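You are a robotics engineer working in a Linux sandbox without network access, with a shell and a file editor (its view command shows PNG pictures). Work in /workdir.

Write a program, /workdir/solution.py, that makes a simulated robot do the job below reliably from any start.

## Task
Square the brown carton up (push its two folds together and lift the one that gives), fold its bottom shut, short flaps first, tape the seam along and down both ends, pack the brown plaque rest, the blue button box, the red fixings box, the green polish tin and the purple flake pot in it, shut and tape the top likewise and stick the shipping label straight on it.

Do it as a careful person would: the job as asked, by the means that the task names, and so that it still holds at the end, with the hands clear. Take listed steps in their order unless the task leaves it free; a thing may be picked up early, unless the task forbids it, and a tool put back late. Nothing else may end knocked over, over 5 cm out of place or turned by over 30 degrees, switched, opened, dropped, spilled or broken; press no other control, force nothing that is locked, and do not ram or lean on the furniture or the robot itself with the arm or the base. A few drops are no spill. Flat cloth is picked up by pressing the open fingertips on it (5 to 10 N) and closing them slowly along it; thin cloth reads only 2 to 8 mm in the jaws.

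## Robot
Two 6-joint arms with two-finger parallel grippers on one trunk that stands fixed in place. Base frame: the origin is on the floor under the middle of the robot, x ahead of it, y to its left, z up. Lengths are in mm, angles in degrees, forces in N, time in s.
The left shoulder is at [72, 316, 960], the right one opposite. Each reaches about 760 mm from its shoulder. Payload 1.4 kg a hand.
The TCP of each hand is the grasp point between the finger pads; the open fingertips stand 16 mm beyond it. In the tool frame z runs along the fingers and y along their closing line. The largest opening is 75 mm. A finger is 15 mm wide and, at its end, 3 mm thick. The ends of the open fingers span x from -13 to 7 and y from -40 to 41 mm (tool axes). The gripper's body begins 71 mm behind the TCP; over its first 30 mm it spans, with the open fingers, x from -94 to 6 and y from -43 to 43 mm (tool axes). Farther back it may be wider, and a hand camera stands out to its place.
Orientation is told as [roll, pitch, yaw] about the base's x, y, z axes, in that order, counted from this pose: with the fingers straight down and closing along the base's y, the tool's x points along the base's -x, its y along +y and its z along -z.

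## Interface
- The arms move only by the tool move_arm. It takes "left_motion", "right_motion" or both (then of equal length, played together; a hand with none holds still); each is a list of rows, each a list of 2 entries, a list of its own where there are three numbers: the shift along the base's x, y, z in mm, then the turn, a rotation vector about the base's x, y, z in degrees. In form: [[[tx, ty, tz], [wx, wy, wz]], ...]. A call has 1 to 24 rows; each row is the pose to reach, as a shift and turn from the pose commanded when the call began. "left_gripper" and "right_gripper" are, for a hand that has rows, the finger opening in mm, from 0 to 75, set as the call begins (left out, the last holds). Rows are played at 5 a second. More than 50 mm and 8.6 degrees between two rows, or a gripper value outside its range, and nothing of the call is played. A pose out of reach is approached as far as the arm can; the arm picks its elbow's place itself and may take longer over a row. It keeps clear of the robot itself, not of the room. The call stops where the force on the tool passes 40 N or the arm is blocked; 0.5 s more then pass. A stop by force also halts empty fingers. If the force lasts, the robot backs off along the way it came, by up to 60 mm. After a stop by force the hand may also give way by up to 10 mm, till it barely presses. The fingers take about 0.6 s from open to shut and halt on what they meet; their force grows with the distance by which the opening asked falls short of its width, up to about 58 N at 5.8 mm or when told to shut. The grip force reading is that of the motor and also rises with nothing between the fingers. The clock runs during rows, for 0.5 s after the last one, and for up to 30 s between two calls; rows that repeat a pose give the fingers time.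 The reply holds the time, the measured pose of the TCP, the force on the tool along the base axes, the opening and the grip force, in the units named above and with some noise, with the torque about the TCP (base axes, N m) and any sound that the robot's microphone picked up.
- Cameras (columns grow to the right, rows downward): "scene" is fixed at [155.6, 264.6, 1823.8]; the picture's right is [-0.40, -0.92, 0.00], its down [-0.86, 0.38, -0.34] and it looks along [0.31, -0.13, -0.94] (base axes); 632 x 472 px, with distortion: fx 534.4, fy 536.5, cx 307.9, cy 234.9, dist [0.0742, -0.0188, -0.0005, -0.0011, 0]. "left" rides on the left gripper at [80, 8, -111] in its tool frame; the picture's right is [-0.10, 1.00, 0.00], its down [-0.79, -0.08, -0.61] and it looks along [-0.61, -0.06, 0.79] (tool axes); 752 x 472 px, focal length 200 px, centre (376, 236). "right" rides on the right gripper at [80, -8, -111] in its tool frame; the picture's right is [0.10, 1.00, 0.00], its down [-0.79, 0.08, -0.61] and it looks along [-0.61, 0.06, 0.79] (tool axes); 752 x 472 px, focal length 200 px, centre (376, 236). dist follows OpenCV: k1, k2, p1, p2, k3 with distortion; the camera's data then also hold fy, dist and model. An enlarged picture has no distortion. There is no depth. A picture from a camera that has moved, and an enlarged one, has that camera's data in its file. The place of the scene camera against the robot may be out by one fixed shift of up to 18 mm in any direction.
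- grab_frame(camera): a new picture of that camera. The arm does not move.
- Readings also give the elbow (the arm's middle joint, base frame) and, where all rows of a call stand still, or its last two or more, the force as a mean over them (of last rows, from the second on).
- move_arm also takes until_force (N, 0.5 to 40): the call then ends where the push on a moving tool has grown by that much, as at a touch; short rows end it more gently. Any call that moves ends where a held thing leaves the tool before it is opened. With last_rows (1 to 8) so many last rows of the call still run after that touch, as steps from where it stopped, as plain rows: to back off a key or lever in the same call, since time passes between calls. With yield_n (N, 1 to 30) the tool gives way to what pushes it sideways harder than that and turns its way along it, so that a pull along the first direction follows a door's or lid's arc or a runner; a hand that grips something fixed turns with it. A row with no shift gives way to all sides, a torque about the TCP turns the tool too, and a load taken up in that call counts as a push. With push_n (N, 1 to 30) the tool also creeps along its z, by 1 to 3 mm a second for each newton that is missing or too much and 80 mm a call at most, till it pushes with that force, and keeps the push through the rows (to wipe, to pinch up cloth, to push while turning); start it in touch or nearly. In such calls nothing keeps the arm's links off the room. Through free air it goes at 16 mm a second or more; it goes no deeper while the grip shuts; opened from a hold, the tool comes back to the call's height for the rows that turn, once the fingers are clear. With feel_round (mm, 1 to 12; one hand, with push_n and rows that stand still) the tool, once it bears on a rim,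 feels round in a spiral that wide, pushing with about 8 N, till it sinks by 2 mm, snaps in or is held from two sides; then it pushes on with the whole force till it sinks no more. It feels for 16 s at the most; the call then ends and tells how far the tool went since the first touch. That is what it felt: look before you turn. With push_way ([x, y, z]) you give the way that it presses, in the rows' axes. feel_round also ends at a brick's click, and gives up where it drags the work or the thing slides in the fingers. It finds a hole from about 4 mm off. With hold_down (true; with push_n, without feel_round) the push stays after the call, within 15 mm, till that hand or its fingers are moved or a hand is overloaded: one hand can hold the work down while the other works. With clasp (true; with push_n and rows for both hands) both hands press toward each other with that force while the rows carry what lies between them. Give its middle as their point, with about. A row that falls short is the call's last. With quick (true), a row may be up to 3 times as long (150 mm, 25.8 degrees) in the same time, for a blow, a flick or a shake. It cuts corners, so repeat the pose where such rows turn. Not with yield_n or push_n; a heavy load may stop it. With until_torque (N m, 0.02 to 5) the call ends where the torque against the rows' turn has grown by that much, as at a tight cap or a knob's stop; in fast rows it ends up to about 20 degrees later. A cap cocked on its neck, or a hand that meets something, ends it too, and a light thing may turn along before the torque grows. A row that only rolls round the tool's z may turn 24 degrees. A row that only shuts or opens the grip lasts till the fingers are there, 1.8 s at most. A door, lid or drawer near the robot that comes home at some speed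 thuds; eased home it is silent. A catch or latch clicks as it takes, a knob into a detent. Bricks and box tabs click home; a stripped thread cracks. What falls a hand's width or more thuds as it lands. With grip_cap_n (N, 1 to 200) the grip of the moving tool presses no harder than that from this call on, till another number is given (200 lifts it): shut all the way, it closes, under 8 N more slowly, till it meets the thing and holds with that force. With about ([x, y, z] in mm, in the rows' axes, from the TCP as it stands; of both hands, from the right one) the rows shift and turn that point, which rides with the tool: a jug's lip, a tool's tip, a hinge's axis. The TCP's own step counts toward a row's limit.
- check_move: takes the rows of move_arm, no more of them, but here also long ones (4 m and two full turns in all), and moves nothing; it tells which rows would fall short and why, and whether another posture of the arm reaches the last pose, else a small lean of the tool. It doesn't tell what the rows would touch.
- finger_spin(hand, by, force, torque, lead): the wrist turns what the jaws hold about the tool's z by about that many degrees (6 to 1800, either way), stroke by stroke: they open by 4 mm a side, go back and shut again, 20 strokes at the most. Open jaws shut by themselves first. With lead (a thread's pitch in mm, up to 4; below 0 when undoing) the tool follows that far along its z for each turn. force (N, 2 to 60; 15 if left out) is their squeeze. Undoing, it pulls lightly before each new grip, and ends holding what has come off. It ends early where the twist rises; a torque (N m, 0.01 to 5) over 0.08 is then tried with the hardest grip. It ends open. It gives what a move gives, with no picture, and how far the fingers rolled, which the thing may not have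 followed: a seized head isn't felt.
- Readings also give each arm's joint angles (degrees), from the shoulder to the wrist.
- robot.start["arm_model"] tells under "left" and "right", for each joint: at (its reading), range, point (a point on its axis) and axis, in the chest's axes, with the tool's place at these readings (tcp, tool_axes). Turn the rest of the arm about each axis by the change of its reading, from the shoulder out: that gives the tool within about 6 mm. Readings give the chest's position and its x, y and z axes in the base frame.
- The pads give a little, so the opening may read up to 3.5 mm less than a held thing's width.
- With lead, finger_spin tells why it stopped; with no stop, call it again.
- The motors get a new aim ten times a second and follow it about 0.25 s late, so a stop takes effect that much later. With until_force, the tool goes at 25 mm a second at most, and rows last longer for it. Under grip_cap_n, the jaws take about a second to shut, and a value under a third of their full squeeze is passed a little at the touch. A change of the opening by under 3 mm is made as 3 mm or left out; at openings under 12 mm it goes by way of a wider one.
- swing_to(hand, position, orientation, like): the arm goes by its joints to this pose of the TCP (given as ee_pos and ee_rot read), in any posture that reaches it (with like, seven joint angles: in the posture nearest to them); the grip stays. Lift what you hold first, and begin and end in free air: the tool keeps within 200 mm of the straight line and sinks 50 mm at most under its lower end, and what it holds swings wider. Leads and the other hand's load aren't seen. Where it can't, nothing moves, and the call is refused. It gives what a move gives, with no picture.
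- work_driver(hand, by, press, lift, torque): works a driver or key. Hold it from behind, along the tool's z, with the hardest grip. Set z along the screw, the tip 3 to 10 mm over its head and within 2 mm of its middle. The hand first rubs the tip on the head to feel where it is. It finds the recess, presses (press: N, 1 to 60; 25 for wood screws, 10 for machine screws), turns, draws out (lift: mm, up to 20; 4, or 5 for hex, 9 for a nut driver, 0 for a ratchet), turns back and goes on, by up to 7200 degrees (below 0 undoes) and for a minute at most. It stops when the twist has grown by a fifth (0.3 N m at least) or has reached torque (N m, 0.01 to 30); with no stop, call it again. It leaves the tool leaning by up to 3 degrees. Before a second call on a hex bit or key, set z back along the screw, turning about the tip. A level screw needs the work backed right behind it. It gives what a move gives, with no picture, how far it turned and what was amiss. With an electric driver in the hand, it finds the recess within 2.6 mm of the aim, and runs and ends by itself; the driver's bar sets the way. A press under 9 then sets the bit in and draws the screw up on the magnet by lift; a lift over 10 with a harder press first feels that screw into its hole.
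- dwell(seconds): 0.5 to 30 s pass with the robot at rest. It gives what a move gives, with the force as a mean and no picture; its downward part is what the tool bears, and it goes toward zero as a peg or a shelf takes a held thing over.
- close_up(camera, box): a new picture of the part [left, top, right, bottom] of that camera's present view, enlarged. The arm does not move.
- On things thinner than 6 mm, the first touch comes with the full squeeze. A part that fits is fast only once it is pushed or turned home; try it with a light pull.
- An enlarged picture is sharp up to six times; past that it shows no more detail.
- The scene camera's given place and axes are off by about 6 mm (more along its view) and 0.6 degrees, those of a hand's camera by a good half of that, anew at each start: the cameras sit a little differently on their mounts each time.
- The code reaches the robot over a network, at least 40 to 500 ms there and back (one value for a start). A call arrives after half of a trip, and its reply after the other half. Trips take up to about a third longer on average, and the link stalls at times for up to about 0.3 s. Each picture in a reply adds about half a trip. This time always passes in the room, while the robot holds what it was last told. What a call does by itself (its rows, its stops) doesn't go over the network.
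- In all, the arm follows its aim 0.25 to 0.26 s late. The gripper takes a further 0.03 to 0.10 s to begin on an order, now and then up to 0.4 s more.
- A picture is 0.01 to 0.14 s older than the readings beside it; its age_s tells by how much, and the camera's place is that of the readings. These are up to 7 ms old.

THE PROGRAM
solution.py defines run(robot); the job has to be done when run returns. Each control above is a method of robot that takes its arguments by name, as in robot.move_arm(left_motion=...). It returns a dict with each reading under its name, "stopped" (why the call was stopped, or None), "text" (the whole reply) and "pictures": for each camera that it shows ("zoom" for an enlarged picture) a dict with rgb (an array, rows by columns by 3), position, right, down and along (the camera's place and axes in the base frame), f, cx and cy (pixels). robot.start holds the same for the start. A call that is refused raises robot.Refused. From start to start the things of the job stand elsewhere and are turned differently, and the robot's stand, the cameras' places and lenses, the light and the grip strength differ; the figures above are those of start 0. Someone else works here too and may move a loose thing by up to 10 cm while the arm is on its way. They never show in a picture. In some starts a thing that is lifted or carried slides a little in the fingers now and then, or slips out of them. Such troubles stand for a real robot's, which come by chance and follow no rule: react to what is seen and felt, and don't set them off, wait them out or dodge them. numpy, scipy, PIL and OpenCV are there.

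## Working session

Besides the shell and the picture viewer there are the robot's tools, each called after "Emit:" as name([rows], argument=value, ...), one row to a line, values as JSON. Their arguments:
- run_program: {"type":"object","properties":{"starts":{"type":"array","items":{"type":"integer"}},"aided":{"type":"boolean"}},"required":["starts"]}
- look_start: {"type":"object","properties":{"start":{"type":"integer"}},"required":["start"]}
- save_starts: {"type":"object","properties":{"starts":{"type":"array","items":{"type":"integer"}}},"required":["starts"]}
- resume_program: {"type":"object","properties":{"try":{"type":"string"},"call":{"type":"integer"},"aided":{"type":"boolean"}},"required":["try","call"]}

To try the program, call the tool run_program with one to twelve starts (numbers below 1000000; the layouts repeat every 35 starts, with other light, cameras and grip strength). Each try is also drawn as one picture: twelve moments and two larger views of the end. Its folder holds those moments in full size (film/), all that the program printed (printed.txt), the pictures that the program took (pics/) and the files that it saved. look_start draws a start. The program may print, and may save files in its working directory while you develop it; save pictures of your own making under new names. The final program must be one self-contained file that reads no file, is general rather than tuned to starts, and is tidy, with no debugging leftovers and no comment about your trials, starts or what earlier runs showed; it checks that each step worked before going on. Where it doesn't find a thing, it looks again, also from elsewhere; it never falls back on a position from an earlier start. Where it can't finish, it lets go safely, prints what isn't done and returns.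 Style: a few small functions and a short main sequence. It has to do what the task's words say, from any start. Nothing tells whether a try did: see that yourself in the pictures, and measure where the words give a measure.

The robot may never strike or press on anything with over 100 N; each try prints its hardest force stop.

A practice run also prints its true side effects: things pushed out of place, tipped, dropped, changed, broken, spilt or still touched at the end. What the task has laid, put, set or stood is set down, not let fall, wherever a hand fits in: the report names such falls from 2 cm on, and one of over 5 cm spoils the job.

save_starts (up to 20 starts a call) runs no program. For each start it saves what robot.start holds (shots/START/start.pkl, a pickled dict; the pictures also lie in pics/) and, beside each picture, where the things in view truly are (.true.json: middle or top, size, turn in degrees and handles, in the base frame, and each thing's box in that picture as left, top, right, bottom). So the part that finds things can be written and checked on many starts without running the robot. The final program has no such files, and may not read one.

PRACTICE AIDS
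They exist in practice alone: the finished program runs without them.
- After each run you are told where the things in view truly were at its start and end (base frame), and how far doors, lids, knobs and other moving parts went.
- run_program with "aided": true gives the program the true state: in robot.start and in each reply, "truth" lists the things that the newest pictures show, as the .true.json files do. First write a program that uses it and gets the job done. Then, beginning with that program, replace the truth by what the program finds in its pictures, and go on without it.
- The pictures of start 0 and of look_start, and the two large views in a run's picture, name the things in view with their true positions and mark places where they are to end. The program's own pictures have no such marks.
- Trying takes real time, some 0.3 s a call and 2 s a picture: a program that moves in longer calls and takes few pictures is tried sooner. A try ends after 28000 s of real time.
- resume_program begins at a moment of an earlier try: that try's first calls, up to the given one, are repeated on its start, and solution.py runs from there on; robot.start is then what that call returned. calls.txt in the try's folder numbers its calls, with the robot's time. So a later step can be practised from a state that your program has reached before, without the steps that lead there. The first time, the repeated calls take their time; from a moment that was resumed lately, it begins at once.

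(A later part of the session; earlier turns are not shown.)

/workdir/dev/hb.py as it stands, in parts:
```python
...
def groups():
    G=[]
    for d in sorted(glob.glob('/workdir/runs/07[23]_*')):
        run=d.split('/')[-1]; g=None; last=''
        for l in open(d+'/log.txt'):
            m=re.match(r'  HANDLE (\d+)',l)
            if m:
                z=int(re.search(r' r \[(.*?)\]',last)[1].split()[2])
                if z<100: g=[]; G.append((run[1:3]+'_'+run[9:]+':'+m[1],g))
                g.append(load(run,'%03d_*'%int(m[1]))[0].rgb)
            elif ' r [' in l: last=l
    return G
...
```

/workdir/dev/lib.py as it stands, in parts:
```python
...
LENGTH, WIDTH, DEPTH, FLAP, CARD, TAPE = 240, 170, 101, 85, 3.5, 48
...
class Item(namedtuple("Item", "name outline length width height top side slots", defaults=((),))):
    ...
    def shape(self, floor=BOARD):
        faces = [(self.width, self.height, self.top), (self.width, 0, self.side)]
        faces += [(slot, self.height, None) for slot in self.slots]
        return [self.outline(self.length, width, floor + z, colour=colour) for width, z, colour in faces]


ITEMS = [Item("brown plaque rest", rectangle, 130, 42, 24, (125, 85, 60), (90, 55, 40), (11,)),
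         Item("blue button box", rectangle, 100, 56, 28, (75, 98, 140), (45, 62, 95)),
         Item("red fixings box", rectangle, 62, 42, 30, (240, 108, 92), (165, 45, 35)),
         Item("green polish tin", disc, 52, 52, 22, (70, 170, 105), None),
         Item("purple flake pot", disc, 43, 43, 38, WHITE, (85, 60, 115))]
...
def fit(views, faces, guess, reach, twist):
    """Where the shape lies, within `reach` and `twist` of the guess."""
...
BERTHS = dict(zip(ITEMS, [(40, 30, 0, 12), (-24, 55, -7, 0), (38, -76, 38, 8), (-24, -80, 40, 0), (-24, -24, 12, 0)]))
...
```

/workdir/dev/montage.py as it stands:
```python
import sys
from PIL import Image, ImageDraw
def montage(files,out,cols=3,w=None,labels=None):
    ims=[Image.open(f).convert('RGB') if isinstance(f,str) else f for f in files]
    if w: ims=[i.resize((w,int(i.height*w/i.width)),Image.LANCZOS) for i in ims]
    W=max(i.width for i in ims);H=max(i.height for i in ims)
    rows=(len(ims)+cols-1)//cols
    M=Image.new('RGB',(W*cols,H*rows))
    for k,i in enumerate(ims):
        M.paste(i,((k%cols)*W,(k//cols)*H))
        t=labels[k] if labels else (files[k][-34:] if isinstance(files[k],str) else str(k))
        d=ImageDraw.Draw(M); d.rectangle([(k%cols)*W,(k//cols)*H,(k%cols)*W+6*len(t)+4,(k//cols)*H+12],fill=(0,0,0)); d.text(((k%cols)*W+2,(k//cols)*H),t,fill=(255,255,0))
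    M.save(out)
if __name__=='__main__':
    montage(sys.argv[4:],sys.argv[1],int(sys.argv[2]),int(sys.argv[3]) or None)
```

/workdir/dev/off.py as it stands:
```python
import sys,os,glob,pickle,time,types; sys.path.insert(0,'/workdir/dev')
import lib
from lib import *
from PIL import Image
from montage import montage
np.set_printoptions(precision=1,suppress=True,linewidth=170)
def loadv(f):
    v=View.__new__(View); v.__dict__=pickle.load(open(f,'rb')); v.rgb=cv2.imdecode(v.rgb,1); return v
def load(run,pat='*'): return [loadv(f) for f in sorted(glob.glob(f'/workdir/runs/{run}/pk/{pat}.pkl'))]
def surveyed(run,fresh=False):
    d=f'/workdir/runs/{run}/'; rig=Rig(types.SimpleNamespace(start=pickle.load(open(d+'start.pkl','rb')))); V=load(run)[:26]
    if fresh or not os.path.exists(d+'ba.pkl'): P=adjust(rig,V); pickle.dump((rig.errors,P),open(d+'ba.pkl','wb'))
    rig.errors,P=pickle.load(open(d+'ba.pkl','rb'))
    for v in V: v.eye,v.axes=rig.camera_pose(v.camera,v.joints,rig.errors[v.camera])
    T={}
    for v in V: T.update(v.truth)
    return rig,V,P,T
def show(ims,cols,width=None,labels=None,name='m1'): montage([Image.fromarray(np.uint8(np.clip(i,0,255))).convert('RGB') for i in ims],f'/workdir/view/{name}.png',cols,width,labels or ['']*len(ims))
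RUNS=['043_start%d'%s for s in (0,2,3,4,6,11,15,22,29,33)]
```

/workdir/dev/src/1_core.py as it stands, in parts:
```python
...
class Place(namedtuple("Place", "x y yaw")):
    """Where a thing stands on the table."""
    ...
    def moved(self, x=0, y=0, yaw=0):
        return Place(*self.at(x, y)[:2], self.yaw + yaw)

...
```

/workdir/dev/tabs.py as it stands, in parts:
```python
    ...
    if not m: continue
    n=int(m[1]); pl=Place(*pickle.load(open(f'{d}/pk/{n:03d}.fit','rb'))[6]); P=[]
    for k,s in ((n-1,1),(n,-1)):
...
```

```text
truly, at the start (base frame, mm): brown carton middle [386.0, 9.0, 742.0], turned -91.0 degrees; brown plaque rest middle [408.0, 269.0, 767.0], turned 93.0 degrees; brown carton inside top [341.0, 10.0, 828.0], turned -91.0 degrees; blue button box middle [650.0, 236.0, 769.0], turned 93.0 degrees; red fixings box middle [561.0, 317.0, 770.0], turned 93.0 degrees; green polish tin middle [485.0, 233.0, 766.0], turned 93.0 degrees; purple flake pot middle [563.0, 212.0, 774.0], turned 93.0 degrees; shipping label middle [406.0, -495.0, 830.0], turned -89.0 degrees; brown carton back bottom flap middle [288.0, -158.0, 752.0], turned to 0.0 degrees (shut 90.0, open 0.0); brown carton back wall middle [382.0, -160.0, 752.0], turned to 178.0 degrees (shut 90.0, open 0.0); brown carton front bottom flap middle [292.0, 12.0, 742.0], turned to 0.0 degrees (shut 90.0, open 0.0); brown carton left bottom flap middle [296.0, 47.0, 749.0], turned to 0.0 degrees (shut 90.0, open 0.0); brown carton left wall middle [386.0, 45.0, 749.0], turned to 2.0 degrees (shut 90.0, open 0.0); brown carton back top flap middle [476.0, -162.0, 752.0], turned to 0.0 degrees (shut 90.0, open 0.0); brown carton front top flap middle [479.0, 7.0, 742.0], turned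 to 0.0 degrees (shut 90.0, open 0.0); brown carton left top flap middle [476.0, 43.0, 749.0], turned to 0.0 degrees (shut 90.0, open 0.0)
truly, at the end (base frame, mm): brown carton middle [466.0, -138.0, 792.0], turned -169.0 degrees; brown plaque rest middle [482.0, -86.0, 759.0], turned 13.0 degrees; brown carton inside top [450.0, -53.0, 748.0], turned -169.0 degrees; blue button box middle [502.0, -17.0, 761.0], turned -170.0 degrees; red fixings box middle [383.0, -102.0, 762.0], turned -169.0 degrees; green polish tin middle [367.0, -44.0, 758.0], turned -71.0 degrees; purple flake pot middle [424.0, -37.0, 765.0], turned -63.0 degrees; shipping label middle [454.0, -92.0, 845.0], turned -79.0 degrees; red tape gun middle [447.0, -339.0, 784.0], turned -1.0 degrees; brown carton back top flap middle [441.0, -10.0, 843.0], turned to 90.2 degrees (shut 90.0, open 0.0); label feeder middle [432.0, -495.0, 792.0], turned -89.0 degrees; brown carton right top flap middle [372.0, -67.0, 839.0], turned to 90.0 degrees (shut 90.0, open 0.0); brown carton front top flap middle [458.0, -96.0, 843.0], turned to 90.2 degrees (shut 90.0, open 0.0); brown carton back wall middle [433.0, 32.0, 792.0], turned to 90.2 degrees (shut 90.0, open 0.0); packing board middle [450.0, -423.0, 747.0], turned -89.0 degrees; brown carton right wall middle [330.0, -75.0, 792.0], turned to 89.8 degrees (shut 90.0, open 0.0)
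truly, parts that move: brown carton back bottom flap turns from 90 (shut) to 0 (open) degrees: 0 at the start, -1.4 to 90.3 on the way, 90 at the end; brown carton back wall turns from 90 (shut) to 0 (open) degrees: 178 at the start, 45 to 178 on the way, 90.2 at the end; brown carton front bottom flap turns from 90 (shut) to 0 (open) degrees: 0 at the start, -1.5 to 90.3 on the way, 90 at the end; brown carton left bottom flap turns from 90 (shut) to 0 (open) degrees: 0 at the start, 0 to 143.2 on the way, 89.7 at the end; brown carton left wall turns from 90 (shut) to 0 (open) degrees: 2 at the start, 2 to 135 on the way, 89.8 at the end; brown carton back top flap turns from 90 (shut) to 0 (open) degrees: 0 at the start, -0.4 to 90.3 on the way, 90.2 at the end; brown carton front top flap turns from 90 (shut) to 0 (open) degrees: 0 at the start, -5.8 to 90.3 on the way, 90.2 at the end; brown carton left top flap turns from 90 (shut) to 0 (open) degrees: 0 at the start, -70.7 to 137.2 on the way, 90 at the end

start 50: the program ran to its end; ended at 888 s after 402 calls; force stops 0; side effects: none; picture: runs/086_start50/film.png
truly, at the start (base frame, mm): brown carton middle [314.0, 56.0, 742.0], turned -90.0 degrees; brown plaque rest middle [645.0, 355.0, 767.0], turned -86.0 degrees; brown carton inside top [270.0, 56.0, 828.0], turned -90.0 degrees; blue button box middle [403.0, 382.0, 769.0], turned -86.0 degrees; red fixings box middle [494.0, 303.0, 770.0], turned -86.0 degrees; green polish tin middle [567.0, 389.0, 766.0], turned -86.0 degrees; purple flake pot middle [489.0, 408.0, 774.0], turned -86.0 degrees; shipping label middle [294.0, -481.0, 830.0], turned -89.0 degrees; brown carton back wall middle [313.0, -114.0, 752.0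], turned to 178.0 degrees (shut 90.0, open 0.0); brown carton back bottom flap middle [220.0, -114.0, 752.0], turned to 0.0 degrees (shut 90.0, open 0.0); brown carton front bottom flap middle [221.0, 56.0, 742.0], turned to 0.0 degrees (shut 90.0, open 0.0); brown carton left wall middle [315.0, 91.0, 749.0], turned to 2.0 degrees (shut 90.0, open 0.0); brown carton left bottom flap middle [225.0, 91.0, 749.0], turned to 0.0 degrees (shut 90.0, open 0.0); brown carton back top flap middle [407.0, -115.0, 752.0], turned to 0.0 degrees (shut 90.0, open 0.0); brown carton front top flap middle [408.0, 55.0, 742.0], turned to 0.0 degrees (shut 90.0, open 0.0); brown carton left top flap middle [405.0, 90.0, 749.0], turned to 0.0 degrees (shut 90.0, open 0.0)
truly, at the end (base frame, mm): brown carton middle [464.0, -127.0, 792.0], turned -168.0 degrees; brown plaque rest middle [485.0, -75.0, 759.0], turned 12.0 degrees; brown carton inside top [446.0, -42.0, 748.0], turned -168.0 degrees; red fixings box middle [381.0, -95.0, 762.0], turned -169.0 degrees; shipping label middle [446.0, -76.0, 845.0], turned -77.0 degrees; red tape gun middle [336.0, -327.0, 784.0], turned -1.0 degrees; brown carton right top flap middle [369.0, -58.0, 839.0], turned to 90.0 degrees (shut 90.0, open 0.0); brown carton front top flap middle [455.0, -85.0, 843.0], turned to 90.2 degrees (shut 90.0, open 0.0); label feeder middle [320.0, -480.0, 792.0], turned -89.0 degrees; brown carton right wall middle [327.0, -66.0, 792.0], turned to 89.8 degrees (shut 90.0, open 0.0); packing board middle [337.0, -408.0, 747.0], turned -89.0 degrees; brown carton back top flap middle [437.0, 1.0, 843.0], turned to 90.2 degrees (shut 90.0, open 0.0); brown carton back wall middle [428.0, 43.0, 792.0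], turned to 90.2 degrees (shut 90.0, open 0.0); brown carton left top flap middle [523.0, -26.0, 839.0], turned to 90.0 degrees (shut 90.0, open 0.0); order board middle [515.0, 355.0, 747.0], turned -86.0 degrees; brown carton front bottom flap middle [455.0, -85.0, 742.0], turned to 90.0 degrees (shut 90.0, open 0.0)
truly, parts that move: brown carton back wall turns from 90 (shut) to 0 (open) degrees: 178 at the start, 45 to 178 on the way, 90.2 at the end; brown carton back bottom flap turns from 90 (shut) to 0 (open) degrees: 0 at the start, 0 to 90.3 on the way, 90 at the end; brown carton front bottom flap turns from 90 (shut) to 0 (open) degrees: 0 at the start, 0 to 90.3 on the way, 90 at the end; brown carton left wall turns from 90 (shut) to 0 (open) degrees: 2 at the start, 2 to 119.2 on the way, 89.8 at the end; brown carton left bottom flap turns from 90 (shut) to 0 (open) degrees: 0 at the start, 0 to 143.9 on the way, 89.7 at the end; brown carton back top flap turns from 90 (shut) to 0 (open) degrees: 0 at the start, 0 to 90.3 on the way, 90.2 at the end; brown carton front top flap turns from 90 (shut) to 0 (open) degrees: 0 at the start, -7 to 90.3 on the way, 90.2 at the end; brown carton left top flap turns from 90 (shut) to 0 (open) degrees: 0 at the start, -73.7 to 137.2 on the way, 90 at the end

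start 55: the program ran to its end; ended at 905 s after 380 calls; force stops 0; side effects: none; picture: runs/086_start55/film.png
truly, at the start (base frame, mm): brown carton middle [439.0, 52.0, 742.0], turned -110.0 degrees; brown plaque rest middle [615.0, 378.0, 767.0], turned -75.0 degrees; brown carton inside top [397.0, 67.0, 828.0], turned -110.0 degrees; blue button box middle [371.0, 358.0, 769.0], turned -75.0 degrees; red fixings box middle [476.0, 299.0, 770.0], turned -75.0 degrees; green polish tin middle [532.0, 397.0, 766.0], turned -75.0 degrees; purple flake pot middle [451.0, 401.0, 774.0], turned -75.0 degrees; shipping label middle [405.0, -478.0, 830.0], turned -94.0 degrees; label feeder middle [431.0, -480.0, 792.0], turned -94.0 degrees; packing board middle [455.0, -409.0, 747.0], turned -94.0 degrees; red tape gun middle [459.0, -324.0, 784.0], turned -4.0 degrees; brown carton right wall middle [369.0, -141.0, 745.0], turned to 2.0 degrees (shut 90.0, open 0.0); brown carton right top flap middle [453.0, -172.0, 745.0], turned to -0.0 degrees (shut 90.0, open 0.0); brown carton right bottom flap middle [284.0, -110.0, 745.0], turned to -0.0 degrees (shut 90.0, open 0.0); brown carton back wall middle [381.0, -108.0, 752.0], turned to 178.0 degrees (shut 90.0, open 0.0); brown carton back top flap middle [469.0, -140.0, 752.0], turned to 0.0 degrees (shut 90.0, open 0.0)
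truly, at the end (base frame, mm): brown carton middle [473.0, -123.0, 792.0], turned -167.0 degrees; brown plaque rest middle [491.0, -68.0, 759.0], turned 13.0 degrees; brown carton inside top [453.0, -39.0, 748.0], turned -167.0 degrees; shipping label middle [460.0, -75.0, 845.0], turned -76.0 degrees; brown carton right top flap middle [376.0, -57.0, 839.0], turned to 90.0 degrees (shut 90.0, open 0.0); brown carton front top flap middle [463.0, -81.0, 843.0], turned to 90.2 degrees (shut 90.0, open 0.0); red tape gun middle [457.0, -325.0, 784.0], turned -6.0 degrees; brown carton right wall middle [334.0, -67.0, 792.0], turned to 89.8 degrees (shut 90.0, open 0.0); label feeder middle [431.0, -480.0, 792.0], turned -94.0 degrees; brown carton back top flap middle [442.0, 4.0, 843.0], turned to 90.2 degrees (shut 90.0, open 0.0); packing board middle [455.0, -409.0, 747.0], turned -94.0 degrees; order board middle [487.0, 353.0, 747.0], turned -75.0 degrees; brown carton back wall middle [432.0, 46.0, 792.0], turned to 90.2 degrees (shut 90.0, open 0.0); brown carton left top flap middle [529.0, -20.0, 839.0], turned to 90.0 degrees (shut 90.0, open 0.0)
truly, parts that move: brown carton right wall turns from 90 (shut) to 0 (open) degrees: 2 at the start, 2 to 135 on the way, 89.8 at the end; brown carton right top flap turns from 90 (shut) to 0 (open) degrees: -0 at the start, -74.3 to 135.2 on the way, 90 at the end; brown carton right bottom flap turns from 90 (shut) to 0 (open) degrees: -0 at the start, -0 to 144.9 on the way, 89.7 at the end; brown carton back wall turns from 90 (shut) to 0 (open) degrees: 178 at the start, 45 to 178 on the way, 90.2 at the end; brown carton back top flap turns from 90 (shut) to 0 (open) degrees: 0 at the start, -0.1 to 90.3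 on the way, 90.2 at the end; brown carton left bottom flap turns from 90 (shut) to 0 (open) degrees: 0 at the start, 0 to 143 on the way, 89.7 at the end; brown carton left wall turns from 90 (shut) to 0 (open) degrees: 2 at the start, 2 to 118.8 on the way, 89.8 at the end; brown carton front bottom flap turns from 90 (shut) to 0 (open) degrees: 0 at the start, 0 to 90.3 on the way, 90 at the end

start 59: the program ran to its end; ended at 898 s after 404 calls; force stops 0; side effects: none; picture: runs/086_start59/film.png
truly, at the start (base frame, mm): brown carton middle [425.0, 124.0, 742.0], turned -65.0 degrees; brown plaque rest middle [649.0, 192.0, 767.0], turned 177.0 degrees; brown carton inside top [384.0, 105.0, 828.0], turned -65.0 degrees; blue button box middle [706.0, 429.0, 769.0], turned 177.0 degrees; red fixings box middle [617.0, 348.0, 770.0], turned 177.0 degrees; green polish tin middle [693.0, 265.0, 766.0], turned 177.0 degrees; purple flake pot middle [722.0, 340.0, 774.0], turned 177.0 degrees; shipping label middle [466.0, -518.0, 830.0], turned -89.0 degrees; brown carton left bottom flap middle [328.0, 118.0, 749.0], turned to 0.0 degrees (shut 90.0, open 0.0); brown carton left wall middle [410.0, 156.0, 749.0], turned to 2.0 degrees (shut 90.0, open 0.0); brown carton front bottom flap middle [339.0, 85.0, 742.0], turned to 0.0 degrees (shut 90.0, open 0.0); brown carton back bottom flap middle [411.0, -70.0, 752.0], turned to 0.0 degrees (shut 90.0, open 0.0); brown carton left top flap middle [492.0, 194.0, 749.0], turned to 0.0 degrees (shut 90.0, open 0.0); brown carton right bottom flap middle [429.0, -100.0, 745.0], turned to -0.0 degrees (shut 90.0, open 0.0); brown carton front top flap middle [510.0, 163.0, 742.0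], turned to 0.0 degrees (shut 90.0, open 0.0); brown carton back wall middle [496.0, -30.0, 752.0], turned to 178.0 degrees (shut 90.0, open 0.0)
truly, at the end (base frame, mm): brown carton middle [470.0, -135.0, 792.0], turned -170.0 degrees; brown plaque rest middle [491.0, -84.0, 759.0], turned 11.0 degrees; brown carton inside top [455.0, -50.0, 748.0], turned -170.0 degrees; blue button box middle [519.0, -13.0, 761.0], turned 10.0 degrees; red fixings box middle [385.0, -98.0, 762.0], turned 9.0 degrees; green polish tin middle [367.0, -38.0, 758.0], turned 11.0 degrees; purple flake pot middle [428.0, -34.0, 765.0], turned 4.0 degrees; shipping label middle [465.0, -89.0, 845.0], turned -81.0 degrees; brown carton back top flap middle [447.0, -6.0, 843.0], turned to 90.2 degrees (shut 90.0, open 0.0); brown carton back wall middle [440.0, 36.0, 792.0], turned to 90.1 degrees (shut 90.0, open 0.0); brown carton right top flap middle [377.0, -63.0, 839.0], turned to 90.0 degrees (shut 90.0, open 0.0); red tape gun middle [512.0, -364.0, 784.0], turned -2.0 degrees; brown carton front top flap middle [462.0, -92.0, 843.0], turned to 90.3 degrees (shut 90.0, open 0.0); label feeder middle [492.0, -518.0, 792.0], turned -89.0 degrees; brown carton left top flap middle [532.0, -36.0, 839.0], turned to 90.0 degrees (shut 90.0, open 0.0); brown carton right wall middle [335.0, -70.0, 792.0], turned to 89.9 degrees (shut 90.0, open 0.0)
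truly, parts that move: brown carton left bottom flap turns from 90 (shut) to 0 (open) degrees: 0 at the start, 0 to 142.7 on the way, 89.7 at the end; brown carton left wall turns from 90 (shut) to 0 (open) degrees: 2 at the start, 2 to 135 on the way, 89.9 at the end; brown carton front bottom flap turns from 90 (shut) to 0 (open) degrees: 0 at the start, 0 to 90.3 on the way, 90 at the end; brown carton back bottom flap turns from 90 (shut) to 0 (open) degrees: 0 at the start, 0 to 90.3 on the way, 90 at the end; brown carton left top flap turns from 90 (shut) to 0 (open) degrees: 0 at the start, -72.6 to 137.3 on the way, 90 at the end; brown carton right bottom flap turns from 90 (shut) to 0 (open) degrees: -0 at the start, -0 to 146 on the way, 89.7 at the end; brown carton front top flap turns from 90 (shut) to 0 (open) degrees: 0 at the start, -3.5 to 90.3 on the way, 90.3 at the end; brown carton back wall turns from 90 (shut) to 0 (open) degrees: 178 at the start, 45 to 178 on the way, 90.1 at the end

start 62: the program ran to its end; ended at 912 s after 422 calls; force stops 0; side effects: none; picture: runs/086_start62/film.png
truly, at the start (base frame, mm): brown carton middle [527.0, 125.0, 742.0], turned -90.0 degrees; brown plaque rest middle [429.0, 443.0, 767.0], turned 115.0 degrees; brown carton inside top [482.0, 125.0, 828.0], turned -90.0 degrees; blue button box middle [666.0, 504.0, 769.0], turned 115.0 degrees; red fixings box middle [553.0, 545.0, 770.0], turned 115.0 degrees; green polish tin middle [514.0, 439.0, 766.0], turned 115.0 degrees; purple flake pot middle [594.0, 448.0, 774.0], turned 115.0 degrees; shipping label middle [507.0, -417.0, 830.0], turned -90.0 degrees; brown carton back bottom flap middle [433.0, -45.0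, 752.0], turned to 0.0 degrees (shut 90.0, open 0.0); brown carton right bottom flap middle [437.0, -80.0, 745.0], turned to -0.0 degrees (shut 90.0, open 0.0); brown carton front bottom flap middle [433.0, 125.0, 742.0], turned to 0.0 degrees (shut 90.0, open 0.0); brown carton left bottom flap middle [437.0, 160.0, 749.0], turned to 0.0 degrees (shut 90.0, open 0.0); brown carton back wall middle [527.0, -45.0, 752.0], turned to 178.0 degrees (shut 90.0, open 0.0); brown carton left wall middle [527.0, 160.0, 749.0], turned to 2.0 degrees (shut 90.0, open 0.0); brown carton back top flap middle [621.0, -45.0, 752.0], turned to 0.0 degrees (shut 90.0, open 0.0); order board middle [551.0, 489.0, 747.0], turned 115.0 degrees
truly, at the end (base frame, mm): brown carton middle [477.0, -135.0, 792.0], turned -170.0 degrees; brown carton inside top [462.0, -50.0, 748.0], turned -170.0 degrees; shipping label middle [469.0, -88.0, 845.0], turned -79.0 degrees; brown carton right top flap middle [385.0, -63.0, 839.0], turned to 90.0 degrees (shut 90.0, open 0.0); brown carton front top flap middle [470.0, -93.0, 843.0], turned to 90.2 degrees (shut 90.0, open 0.0); brown carton right wall middle [342.0, -71.0, 792.0], turned to 89.8 degrees (shut 90.0, open 0.0); brown carton back top flap middle [455.0, -7.0, 843.0], turned to 90.2 degrees (shut 90.0, open 0.0); brown carton left top flap middle [540.0, -36.0, 839.0], turned to 90.0 degrees (shut 90.0, open 0.0); red tape gun middle [549.0, -260.0, 784.0], turned -2.0 degrees; label feeder middle [533.0, -417.0, 792.0], turned -90.0 degrees; brown carton front bottom flap middle [470.0, -93.0, 742.0], turned to 90.0 degrees (shut 90.0, open 0.0); brown carton back wall middle [447.0, 36.0, 792.0], turned to 90.2 degrees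 (shut 90.0, open 0.0); packing board middle [552.0, -345.0, 747.0], turned -90.0 degrees
truly, parts that move: brown carton back bottom flap turns from 90 (shut) to 0 (open) degrees: 0 at the start, 0 to 90.3 on the way, 90 at the end; brown carton right bottom flap turns from 90 (shut) to 0 (open) degrees: -0 at the start, -0 to 145.1 on the way, 89.7 at the end; brown carton front bottom flap turns from 90 (shut) to 0 (open) degrees: 0 at the start, 0 to 90.3 on the way, 90 at the end; brown carton left bottom flap turns from 90 (shut) to 0 (open) degrees: 0 at the start, 0 to 144.1 on the way, 89.7 at the end; brown carton back wall turns from 90 (shut) to 0 (open) degrees: 178 at the start, 45 to 178 on the way, 90.2 at the end; brown carton left wall turns from 90 (shut) to 0 (open) degrees: 2 at the start, 2 to 118 on the way, 89.8 at the end; brown carton back top flap turns from 90 (shut) to 0 (open) degrees: 0 at the start, -0.4 to 90.3 on the way, 90.2 at the end; brown carton left top flap turns from 90 (shut) to 0 (open) degrees: 0 at the start, -75.9 to 137.3 on the way, 90 at the end

start 68: the program ran to its end; ended at 1156 s after 459 calls; force stops 0; side effects: none; picture: runs/086_start68/film.png
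truly, at the start (base frame, mm): brown carton middle [343.0, 144.0, 742.0], turned -66.0 degrees; brown plaque rest middle [574.0, 559.0, 767.0], turned -54.0 degrees; brown carton inside top [302.0, 126.0, 828.0], turned -66.0 degrees; blue button box middle [353.0, 455.0, 769.0], turned -54.0 degrees; red fixings box middle [472.0, 436.0, 770.0], turned -54.0 degrees; green polish tin middle [490.0, 548.0, 766.0], turned -54.0 degrees; purple flake pot middle [413.0, 523.0, 774.0], turned -54.0 degrees; shipping label middle [354.0, -387.0, 830.0], turned -86.0 degrees; brown carton back bottom flap middle [325.0, -49.0, 752.0], turned to 0.0 degrees (shut 90.0, open 0.0); brown carton front bottom flap middle [257.0, 106.0, 742.0], turned to 0.0 degrees (shut 90.0, open 0.0); brown carton left bottom flap middle [246.0, 140.0, 749.0], turned to 0.0 degrees (shut 90.0, open 0.0); brown carton back wall middle [411.0, -12.0, 752.0], turned to 178.0 degrees (shut 90.0, open 0.0); brown carton left wall middle [328.0, 176.0, 749.0], turned to 2.0 degrees (shut 90.0, open 0.0); brown carton back top flap middle [497.0, 26.0, 752.0], turned to 0.0 degrees (shut 90.0, open 0.0); brown carton front top flap middle [429.0, 182.0, 742.0], turned to 0.0 degrees (shut 90.0, open 0.0); brown carton left top flap middle [411.0, 212.0, 749.0], turned to 0.0 degrees (shut 90.0, open 0.0)
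truly, at the end (base frame, mm): brown carton middle [465.0, -122.0, 792.0], turned -167.0 degrees; brown carton inside top [446.0, -37.0, 748.0], turned -167.0 degrees; shipping label middle [448.0, -75.0, 845.0], turned -77.0 degrees; brown carton right top flap middle [369.0, -54.0, 839.0], turned to 90.0 degrees (shut 90.0, open 0.0); brown carton front top flap middle [456.0, -79.0, 843.0], turned to 90.2 degrees (shut 90.0, open 0.0); red tape gun middle [386.0, -228.0, 784.0], turned 3.0 degrees; brown carton right wall middle [327.0, -64.0, 792.0], turned to 89.7 degrees (shut 90.0, open 0.0); label feeder middle [380.0, -385.0, 792.0], turned -86.0 degrees; brown carton back top flap middle [436.0, 6.0, 843.0], turned to 90.1 degrees (shut 90.0, open 0.0); packing board middle [394.0, -312.0, 747.0], turned -86.0 degrees; brown carton left top flap middle [522.0, -20.0, 839.0], turned to 90.0 degrees (shut 90.0, open 0.0); brown carton front bottom flap middle [456.0, -79.0, 742.0], turned to 90.0 degrees (shut 90.0, open 0.0); order board middle [463.0, 491.0, 747.0], turned -54.0 degrees; brown carton back wall middle [426.0, 48.0, 792.0], turned to 90.3 degrees (shut 90.0, open 0.0)
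truly, parts that move: brown carton back bottom flap turns from 90 (shut) to 0 (open) degrees: 0 at the start, -1 to 90.3 on the way, 90 at the end; brown carton front bottom flap turns from 90 (shut) to 0 (open) degrees: 0 at the start, -1.4 to 90.3 on the way, 90 at the end; brown carton left bottom flap turns from 90 (shut) to 0 (open) degrees: 0 at the start, 0 to 144.6 on the way, 89.7 at the end; brown carton back wall turns from 90 (shut) to 0 (open) degrees: 178 at the start, 45 to 178 on the way, 90.3 at the end; brown carton left wall turns from 90 (shut) to 0 (open) degrees: 2 at the start, 2 to 135 on the way, 89.7 at the end; brown carton back top flap turns from 90 (shut) to 0 (open) degrees: 0 at the start, -0.2 to 90.3 on the way, 90.1 at the end; brown carton front top flap turns from 90 (shut) to 0 (open) degrees: 0 at the start, -6.5 to 90.3 on the way, 90.2 at the end; brown carton left top flap turns from 90 (shut) to 0 (open) degrees: 0 at the start, -75 to 137.2 on the way, 90 at the end
```

```bash
cd /workdir; ./L 'EXC|Giving|Backing|labelled|leant|thud|NOTE.*(stop|reach|block)' | cut -c1-150 | tr '\n' ' ' | sed 's/##/\n/g'; echo; ./T 086; ./L 'HANDLE|TAPED' | awk '{printf "%s ", ($1=="##"? "\n"$2 : $3)}'; ./L 'SEE.* packed' | sed -E 's/SEE [0-9]+ t[0-9]+ (.).* s([0-9.]+) cpu([0-9]+)/\1\2/' | tr '\n' ' ' | sed 's/##/\n/g'
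```

```text
 086_start37 The carton is packed, taped and labelled. 
 086_start39 The carton is packed, taped and labelled. 
 086_start41 The carton is packed, taped and labelled. 
 086_start43   NOTE 138 ['heard: thud', 'stopped in row 10 (right hand): the held thing left the tool; the commanded pose is now the measured one'] Backing off: stopped in row 10 (right hand): the held thing left the tool; the commanded pose is now the measured one   NOTE 394 ['stopped in row 7 (right hand): the held thing left the tool; the commanded pose is now the measured one'] Backing off: stopped in row 7 (right hand): the held thing left the tool; the commanded pose is now the measured one The carton is packed, taped and labelled. 
 086_start44 The carton is packed, taped and labelled. 
 086_start45 The carton is packed, taped and labelled. 
 086_start48 The carton is packed, taped and labelled. 
 086_start50 The carton is packed, taped and labelled. 
 086_start55 The carton is packed, taped and labelled. 
 086_start59 The carton is packed, taped and labelled. 
 086_start62 The carton is packed, taped and labelled. 
 086_start68   NOTE 346 ['stopped in row 5 (right hand): the held thing left the tool; the commanded pose is now the measured one'] Backing off: stopped in row 5 (right hand): the held thing left the tool; the commanded pose is now the measured one   NOTE 360 ['stopped in row 6 (right hand): the held thing left the tool; the commanded pose is now the measured one'] Backing off: stopped in row 6 (right hand): the held thing left the tool; the commanded pose is now the measured one The carton is packed, taped and labelled. 23:23:11 
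37 123: - - r r - r - r rS - - - | 155  90 [453.  -39.8 -78.7] 0.90 
37 332: - - rS r - r - r rS - - - | 364  90 [450.2 -40.6 -78.6] 0.88 
39 144: - - r r - r - r rS - - - | 176  90 [449.  -45.6 -79. ] 1.05 
39 355: - - rS r - r - r rS - - - | 387  90 [445.6 -47.2 -77.4] 0.92 
41 116: - - r r r r - r rS - - - | 148  90 [451.6 -43.8 -78.7] 1.03 
41 325: - - rS r - r - r rS - - - | 357  90 [455.7 -39.7 -78. ] 1.09 
43 130: TL | 161  50 [454.7  82.5 -82.4] 0.76 
43 177: - - r r - r - r rS - - - | 209  90 [449.  -44.4 -80.5] 0.84 
43 386: L | 417  50 [443.8 -21.3 -77.5] 0.81 
43 433: - - rS r - r - r rS - - - | 465  90 [450.  -41.2 -78.8] 1.01 
44 124: - - r r - r - r rS - - - | 156  90 [447.8 -43.2 -78.8] 0.81 
44 336: - - rS r - r - r rS - - - | 368  90 [449.  -48.7 -77.8] 0.91 
45 130: - - r r - r - r rS - - - | 162  90 [447.2 -26.1 -75.3] 0.83 
45 403: - - rS r - r - r rS - - - | 435  90 [451.4 -25.3 -79.6] 0.93 
48 124: - - r r - r - r rS - - - | 156  90 [442.  -45.6 -81. ] 1.07 
48 337: - - rS r - r - r rS - - - | 369  90 [447.8 -47.8 -78.2] 1.06 
50 116: - - r r - r - r rS - - - | 148  90 [441.1 -43.2 -78.8] 0.81 
50 325: - - rS r - r - r rS - - - | 373  90 [437.4 -42.2 -78.3] 0.99 
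55 116: - - r r - r - r rS - - - | 148  90 [447.5 -45.  -76.9] 0.96 
55 319: - - rS r - r - r rS - - - | 351  90 [454.4 -36.4 -75.8] 1.02 
59 131: - - r r - r - r S - - - | 163  90 [443.8 -46.6 -79.9] 0.94 
59 343: - - rS r - r - r rS - - - | 375  90 [448.6 -46.6 -78.2] 0.99 
62 130: - - r r - r - r rS - - - | 176  90 [449.  -47.2 -79.9] 0.97 
62 362: - - rS r - r - r rS - - - | 394  90 [451.1 -43.4 -78.5] 1.06 
68 131: - - r r r r - r rS - - - | 163  90 [449.9 -39.9 -78.8] 0.94 
68 338: L L | 383  50 [439.8 -13.5 -76. ] 0.84 
68 399: - - rS r - r - r rS - - - | 431  90 [450.2 -36.8 -76.9] 0.87 

086_start37 seat 0.79 0.59 True seat 0.78 0.56 True 
086_start39 seat 0.81 0.56 True seat 0.81 0.56 True 
086_start41 seat 0.85 0.55 True seat 0.86 0.57 True 
086_start43 seat seat 0.85 0.46 True seat seat 0.85 0.55 True 
086_start44 seat 0.82 0.55 True seat 0.82 0.54 True 
086_start45 seat 0.76 0.50 True seat 0.72 0.47 True 
086_start48 seat 0.82 0.58 True seat 0.82 0.58 True 
086_start50 seat 0.75 0.55 True seat 0.76 0.23 seat 0.80 0.56 True 
086_start55 seat 0.78 0.54 True seat 0.67 0.47 True 
086_start59 seat 0.81 0.54 True seat 0.81 0.53 True 
086_start62 seat 0.28 seat 0.83 0.58 True seat 0.83 0.58 True 
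086_start68 seat 0.79 0.55 True seat seat 0.81 0.56 True  
 086_start37 b0.64 p0.78 g0.37 r0.22 b0.95 
 086_start39 b1.11 r0.71 p0.84 g0.59 b0.67 
 086_start41 g0.62 b0.83 p0.87 b0.71 r0.26 
 086_start43 p1.17 b0.81 g0.54 r0.36 b0.66 
 086_start44 b1.15 g0.46 p0.97 r0.28 b0.45 
 086_start45 g0.57 p0.82 b0.78 b0.96 r0.91 
 086_start48 b0.65 g0.59 r0.30 p0.78 b1.12 
 086_start50 b0.72 r0.25 p0.82 g0.47 b1.00 
 086_start55 b0.71 p0.92 r0.29 g0.47 b0.82 
 086_start59 r0.85 b0.72 g0.52 b0.54 p0.76 
 086_start62 b0.89 g0.55 r0.32 p0.85 b0.58 
 086_start68 b0.66 p0.93 r0.32 g0.47 b1.19 23:23:11 
```

```bash
cd /workdir/dev; cat > pb.py <<'E'
"""items inside carton benchmark"""
from off import *
import re
from multiprocessing import Pool
def shade(sh,k): return [(c,col and tuple(k*np.array(col))) for c,col in sh]
def one(d):
    t=open(d+'/log.txt').read(); run=d.split('/')[-1]; R=[]; done=[]; ims=[]
    cart=None
    for m in re.finditer(r'SEE (\d+) t\d+ (carton|.*? packed)',t):
        n=int(m[1]); F=pickle.load(open(f'{d}/pk/{n:03d}.fit','rb'))
        if m[2]=='carton': cart=Place(*F[6]); continue
        it=[i for i in ITEMS if i.name in m[2]][0]; done.append(it); V=load(run,'%03d_*'%n); ims.append(V[0].rgb)
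        for i in ITEMS:
            if i is it or i not in done:
                g=Place(*F[2]) if i is it else cart.moved(*BERTHS[i][:2])
                R.append((ITEMS.index(i),i is it,*[fit(V,shade(i.shape(2*CARD),k),g,40,i.twist).score for k in (1,.7,.55)]))
    return R,ims
O=Pool(2).map(one,sorted(glob.glob('/workdir/runs/%s_*'%sys.argv[1])))
R=np.array(sum((o[0] for o in O),[])); np.set_printoptions(precision=2)
for k,i in enumerate(ITEMS):
    a=R[(R[:,0]==k)&(R[:,1]==1),2:]; b=R[(R[:,0]==k)&(R[:,1]==0),2:]; print(i.name,'present min',a.min(0),'med',np.median(a,0),'absent med',np.median(b,0),'max',b.max(0))
show(O[0][1]+O[4][1],5,300)
E
python pb.py 086; cd ..; ./G 086_start43 130 162 150 | grep -v stand_back;  ./G 086_start68 344 380 150 | grep -v stand_back
```

```text
brown plaque rest present min [0.65 0.49 0.4 ] med [0.83 0.72 0.56] absent med [0.24 0.17 0.11] max [0.46 0.49 0.45]
blue button box present min [0.45 0.45 0.38] med [0.71 0.8  0.74] absent med [0.02 0.01 0.01] max [0.08 0.1  0.09]
red fixings box present min [0.22 0.21 0.17] med [0.31 0.31 0.28] absent med [0.09 0.1  0.1 ] max [0.17 0.22 0.19]
green polish tin present min [0.37 0.35 0.24] med [0.53 0.48 0.38] absent med [0.01 0.   0.  ] max [0.03 0.02 0.01]
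purple flake pot present min [0.76 0.61 0.44] med [0.84 0.74 0.54] absent med [0.13 0.14 0.12] max [0.19 0.2  0.21]
SEE 130 t293 carton 90 [446.6 -45.6 -80.4] off [-1.2 -0.6 -1.1] s1.02 cpu2
== 130 t293 real 454 take_gun
 . 131 t298 home_in:815 r [499 -280 217] e[1 1 3] F[-5 0 -2] w55
SEE 132 t298 tape gun at rest [551.7 -264.3 0.8] off [-1.4 -1.4 0.6] s1.00 cpu1
 . 133 t301 approach_gun:1144 r [494 -281 111] e[-3 3 2] F[-1 0 2] w55
SEE 134 t301 tape gun at rest [549.7 -265. 0.8] off [-2. -0.7 0. ] s0.69 cpu0
 STILL 134 True
 . 135 t303 grip_gun:1151 r [495 -281 46] e[-2 3 2] F[0 0 1] w55
 . 136 t305 grip_gun:1152 r [496 -282 45] e[-1 1 1] F[-3 0 4] w22
 HANDLE 137 seat None
 NOTE 138 ['heard: thud', 'stopped in row 10 (right hand): the held thing left the tool; the commanded pose is now the measured one']
 . 138 t308 lift_gun:1157 r [506 -281 257] e[9 2 13] F[-2 0 -1] w0
Backing off: stopped in row 10 (right hand): the held thing left the tool; the commanded pose is now the measured one
 . 139 t309 draw_back:424 r [499 -281 286] e[3 0 -4] F[-1 0 -2] w0
 . 140 t310 draw_back:424 l [431 -16 219] e[3 1 -5] F[1 -2 0] w0
== 140 t310 real 479 lay_gun_down
 . 141 t314 lay_gun_down:1193 l [330 269 362] e[0 -1 -8] F[1 0 -1] w55 r [444 -265 369] e[2 1 -1] F[5 0 3] w55
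SEE 145 t315 tape gun at rest [586.7 -255.4 27.3] off [35. 8.9 26.5] s0.84 cpu9
 . 146 t327 home_in:815 r [544 -297 216] e[-3 0 2] F[-6 0 -2] w55
SEE 147 t327 tape gun at rest [585.4 -256.8 26.8] off [-1.4 -1.4 -0.6] s0.86 cpu1
 . 148 t329 approach_gun:1144 r [542 -300 111] e[-3 -2 2] F[0 0 2] w55
SEE 149 t329 tape gun at rest [586. -256.8 27.5] off [0.7 0. 0.7] s0.62 cpu0
 STILL 149 True
 . 150 t332 grip_gun:1151 r [543 -297 47] e[-1 1 3] F[-1 1 1] w55
 . 151 t334 grip_gun:1152 r [543 -297 46] e[-1 0 2] F[3 0 5] w22
 . 152 t336 lift_gun:1157 r [542 -299 246] e[-2 -1 2] F[1 0 -6] w22
 . 153 t338 put_back:390 r [552 -274 251] e[-8 -1 7] F[-5 0 -6] w22
 . 154 t342 put_back:391 r [494 -283 54] e[-3 0 8] F[0 1 -3] w22
 . 155 t343 put_back:393 r [494 -283 46] e[-3 0 2] F[-1 0 5] w22
 . 156 t345 put_back:394 r [495 -283 45] e[-2 0 1] F[-3 -1 0] w55
 . 157 t346 put_back:395 r [505 -282 213] e[8 1 -1] F[1 -1 -1] w55
SEE 161 t349 carton 50 [454.7 82.5 -82.4] off [8.1 128.1 -2. ] s0.76 cpu3
== 161 t349 real 528 bring
 . 162 t356 slide:1023 l [436 193 118] e[-4 3 -2] F[-1 0 1] w0 r [466 -30 119] e[-3 -5 -1] F[-1 0 1] w0
 . 344 t881 grip_gun:1152 r [336 -250 45] e[-2 -1 1] F[0 0 5] w22
 HANDLE 345 seat None
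 NOTE 346 ['stopped in row 5 (right hand): the held thing left the tool; the commanded pose is now the measured one']
 . 346 t884 lift_gun:1157 r [347 -248 150] e[8 2 -94] F[0 0 0] w0
Backing off: stopped in row 5 (right hand): the held thing left the tool; the commanded pose is now the measured one
 . 347 t886 draw_back:424 r [345 -246 248] e[8 3 0] F[0 -1 -2] w0
 . 348 t888 draw_back:424 l [431 -8 220] e[5 1 -5] F[1 0 -1] w0
== 348 t888 real 1113 lay_gun_down
 . 349 t892 lay_gun_down:1193 l [331 270 365] e[1 0 -5] F[0 -2 -2] w55 r [285 -234 369] e[3 1 -1] F[0 -2 0] w55
SEE 353 t894 tape gun at rest [394.4 -232.6 2.8] off [2. -4.2 -0.3] s1.12 cpu12
 . 354 t909 home_in:815 r [337 -254 215] e[-4 -1 1] F[-2 0 0] w55
SEE 355 t909 tape gun at rest [393.7 -233.2 2.6] off [-0.7 -0.7 -0.3] s0.95 cpu1
 . 356 t913 approach_gun:1144 r [336 -256 112] e[-4 -2 3] F[0 0 2] w55
SEE 357 t913 tape gun at rest [392.4 -233.9 2.6] off [-1.3 -0.7 0. ] s0.80 cpu0
 STILL 357 True
 . 358 t916 grip_gun:1151 r [339 -254 47] e[0 -1 3] F[-1 2 1] w55
 . 359 t918 grip_gun:1152 r [340 -255 47] e[0 -1 3] F[0 1 4] w22
 NOTE 360 ['stopped in row 6 (right hand): the held thing left the tool; the commanded pose is now the measured one']
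 . 360 t920 lift_gun:1157 r [350 -254 169] e[11 0 -75] F[1 0 -2] w0
Backing off: stopped in row 6 (right hand): the held thing left the tool; the commanded pose is now the measured one
 . 361 t922 draw_back:424 r [348 -253 247] e[7 1 -1] F[0 0 -1] w0
 . 362 t923 draw_back:424 l [312 298 408] e[2 1 1] F[0 0 0] w55
 . 363 t925 lay_gun_down:1193 l [330 269 370] e[0 -1 0] F[0 1 1] w55 r [285 -231 369] e[2 3 -1] F[0 0 -1] w55
SEE 367 t927 tape gun at rest [392.4 -244.2 -0.1] off [0. -15.8 -3.2] s1.18 cpu11
 . 368 t941 home_in:815 r [338 -265 213] e[0 -3 -1] F[0 1 0] w55
SEE 369 t941 tape gun at rest [392.4 -244.8 -0.1] off [0. -0.7 0. ] s0.94 cpu1
 . 370 t944 approach_gun:1144 r [336 -265 109] e[-1 -2 0] F[0 0 1] w55
SEE 371 t944 tape gun at rest [390.3 -244.2 -0.1] off [-2. 0.7 0. ] s0.78 cpu0
 STILL 371 True
 . 372 t947 grip_gun:1151 r [336 -264 45] e[-1 -2 1] F[0 0 1] w55
 . 373 t950 grip_gun:1152 r [337 -263 45] e[-1 0 1] F[0 0 5] w22
 . 374 t953 lift_gun:1157 r [337 -262 247] e[0 1 3] F[-1 -1 -7] w22
 . 375 t954 put_back:390 r [401 -238 250] e[0 -1 6] F[-3 0 -6] w22
 . 376 t959 put_back:391 r [335 -250 49] e[-3 -1 3] F[0 1 -3] w22
 . 377 t960 put_back:393 r [335 -251 45] e[-4 -2 1] F[-5 -1 6] w22
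 . 378 t962 put_back:394 r [333 -251 45] e[-5 -1 1] F[0 0 0] w55
 . 379 t964 put_back:395 r [347 -246 212] e[8 3 -2] F[0 0 0] w55
```

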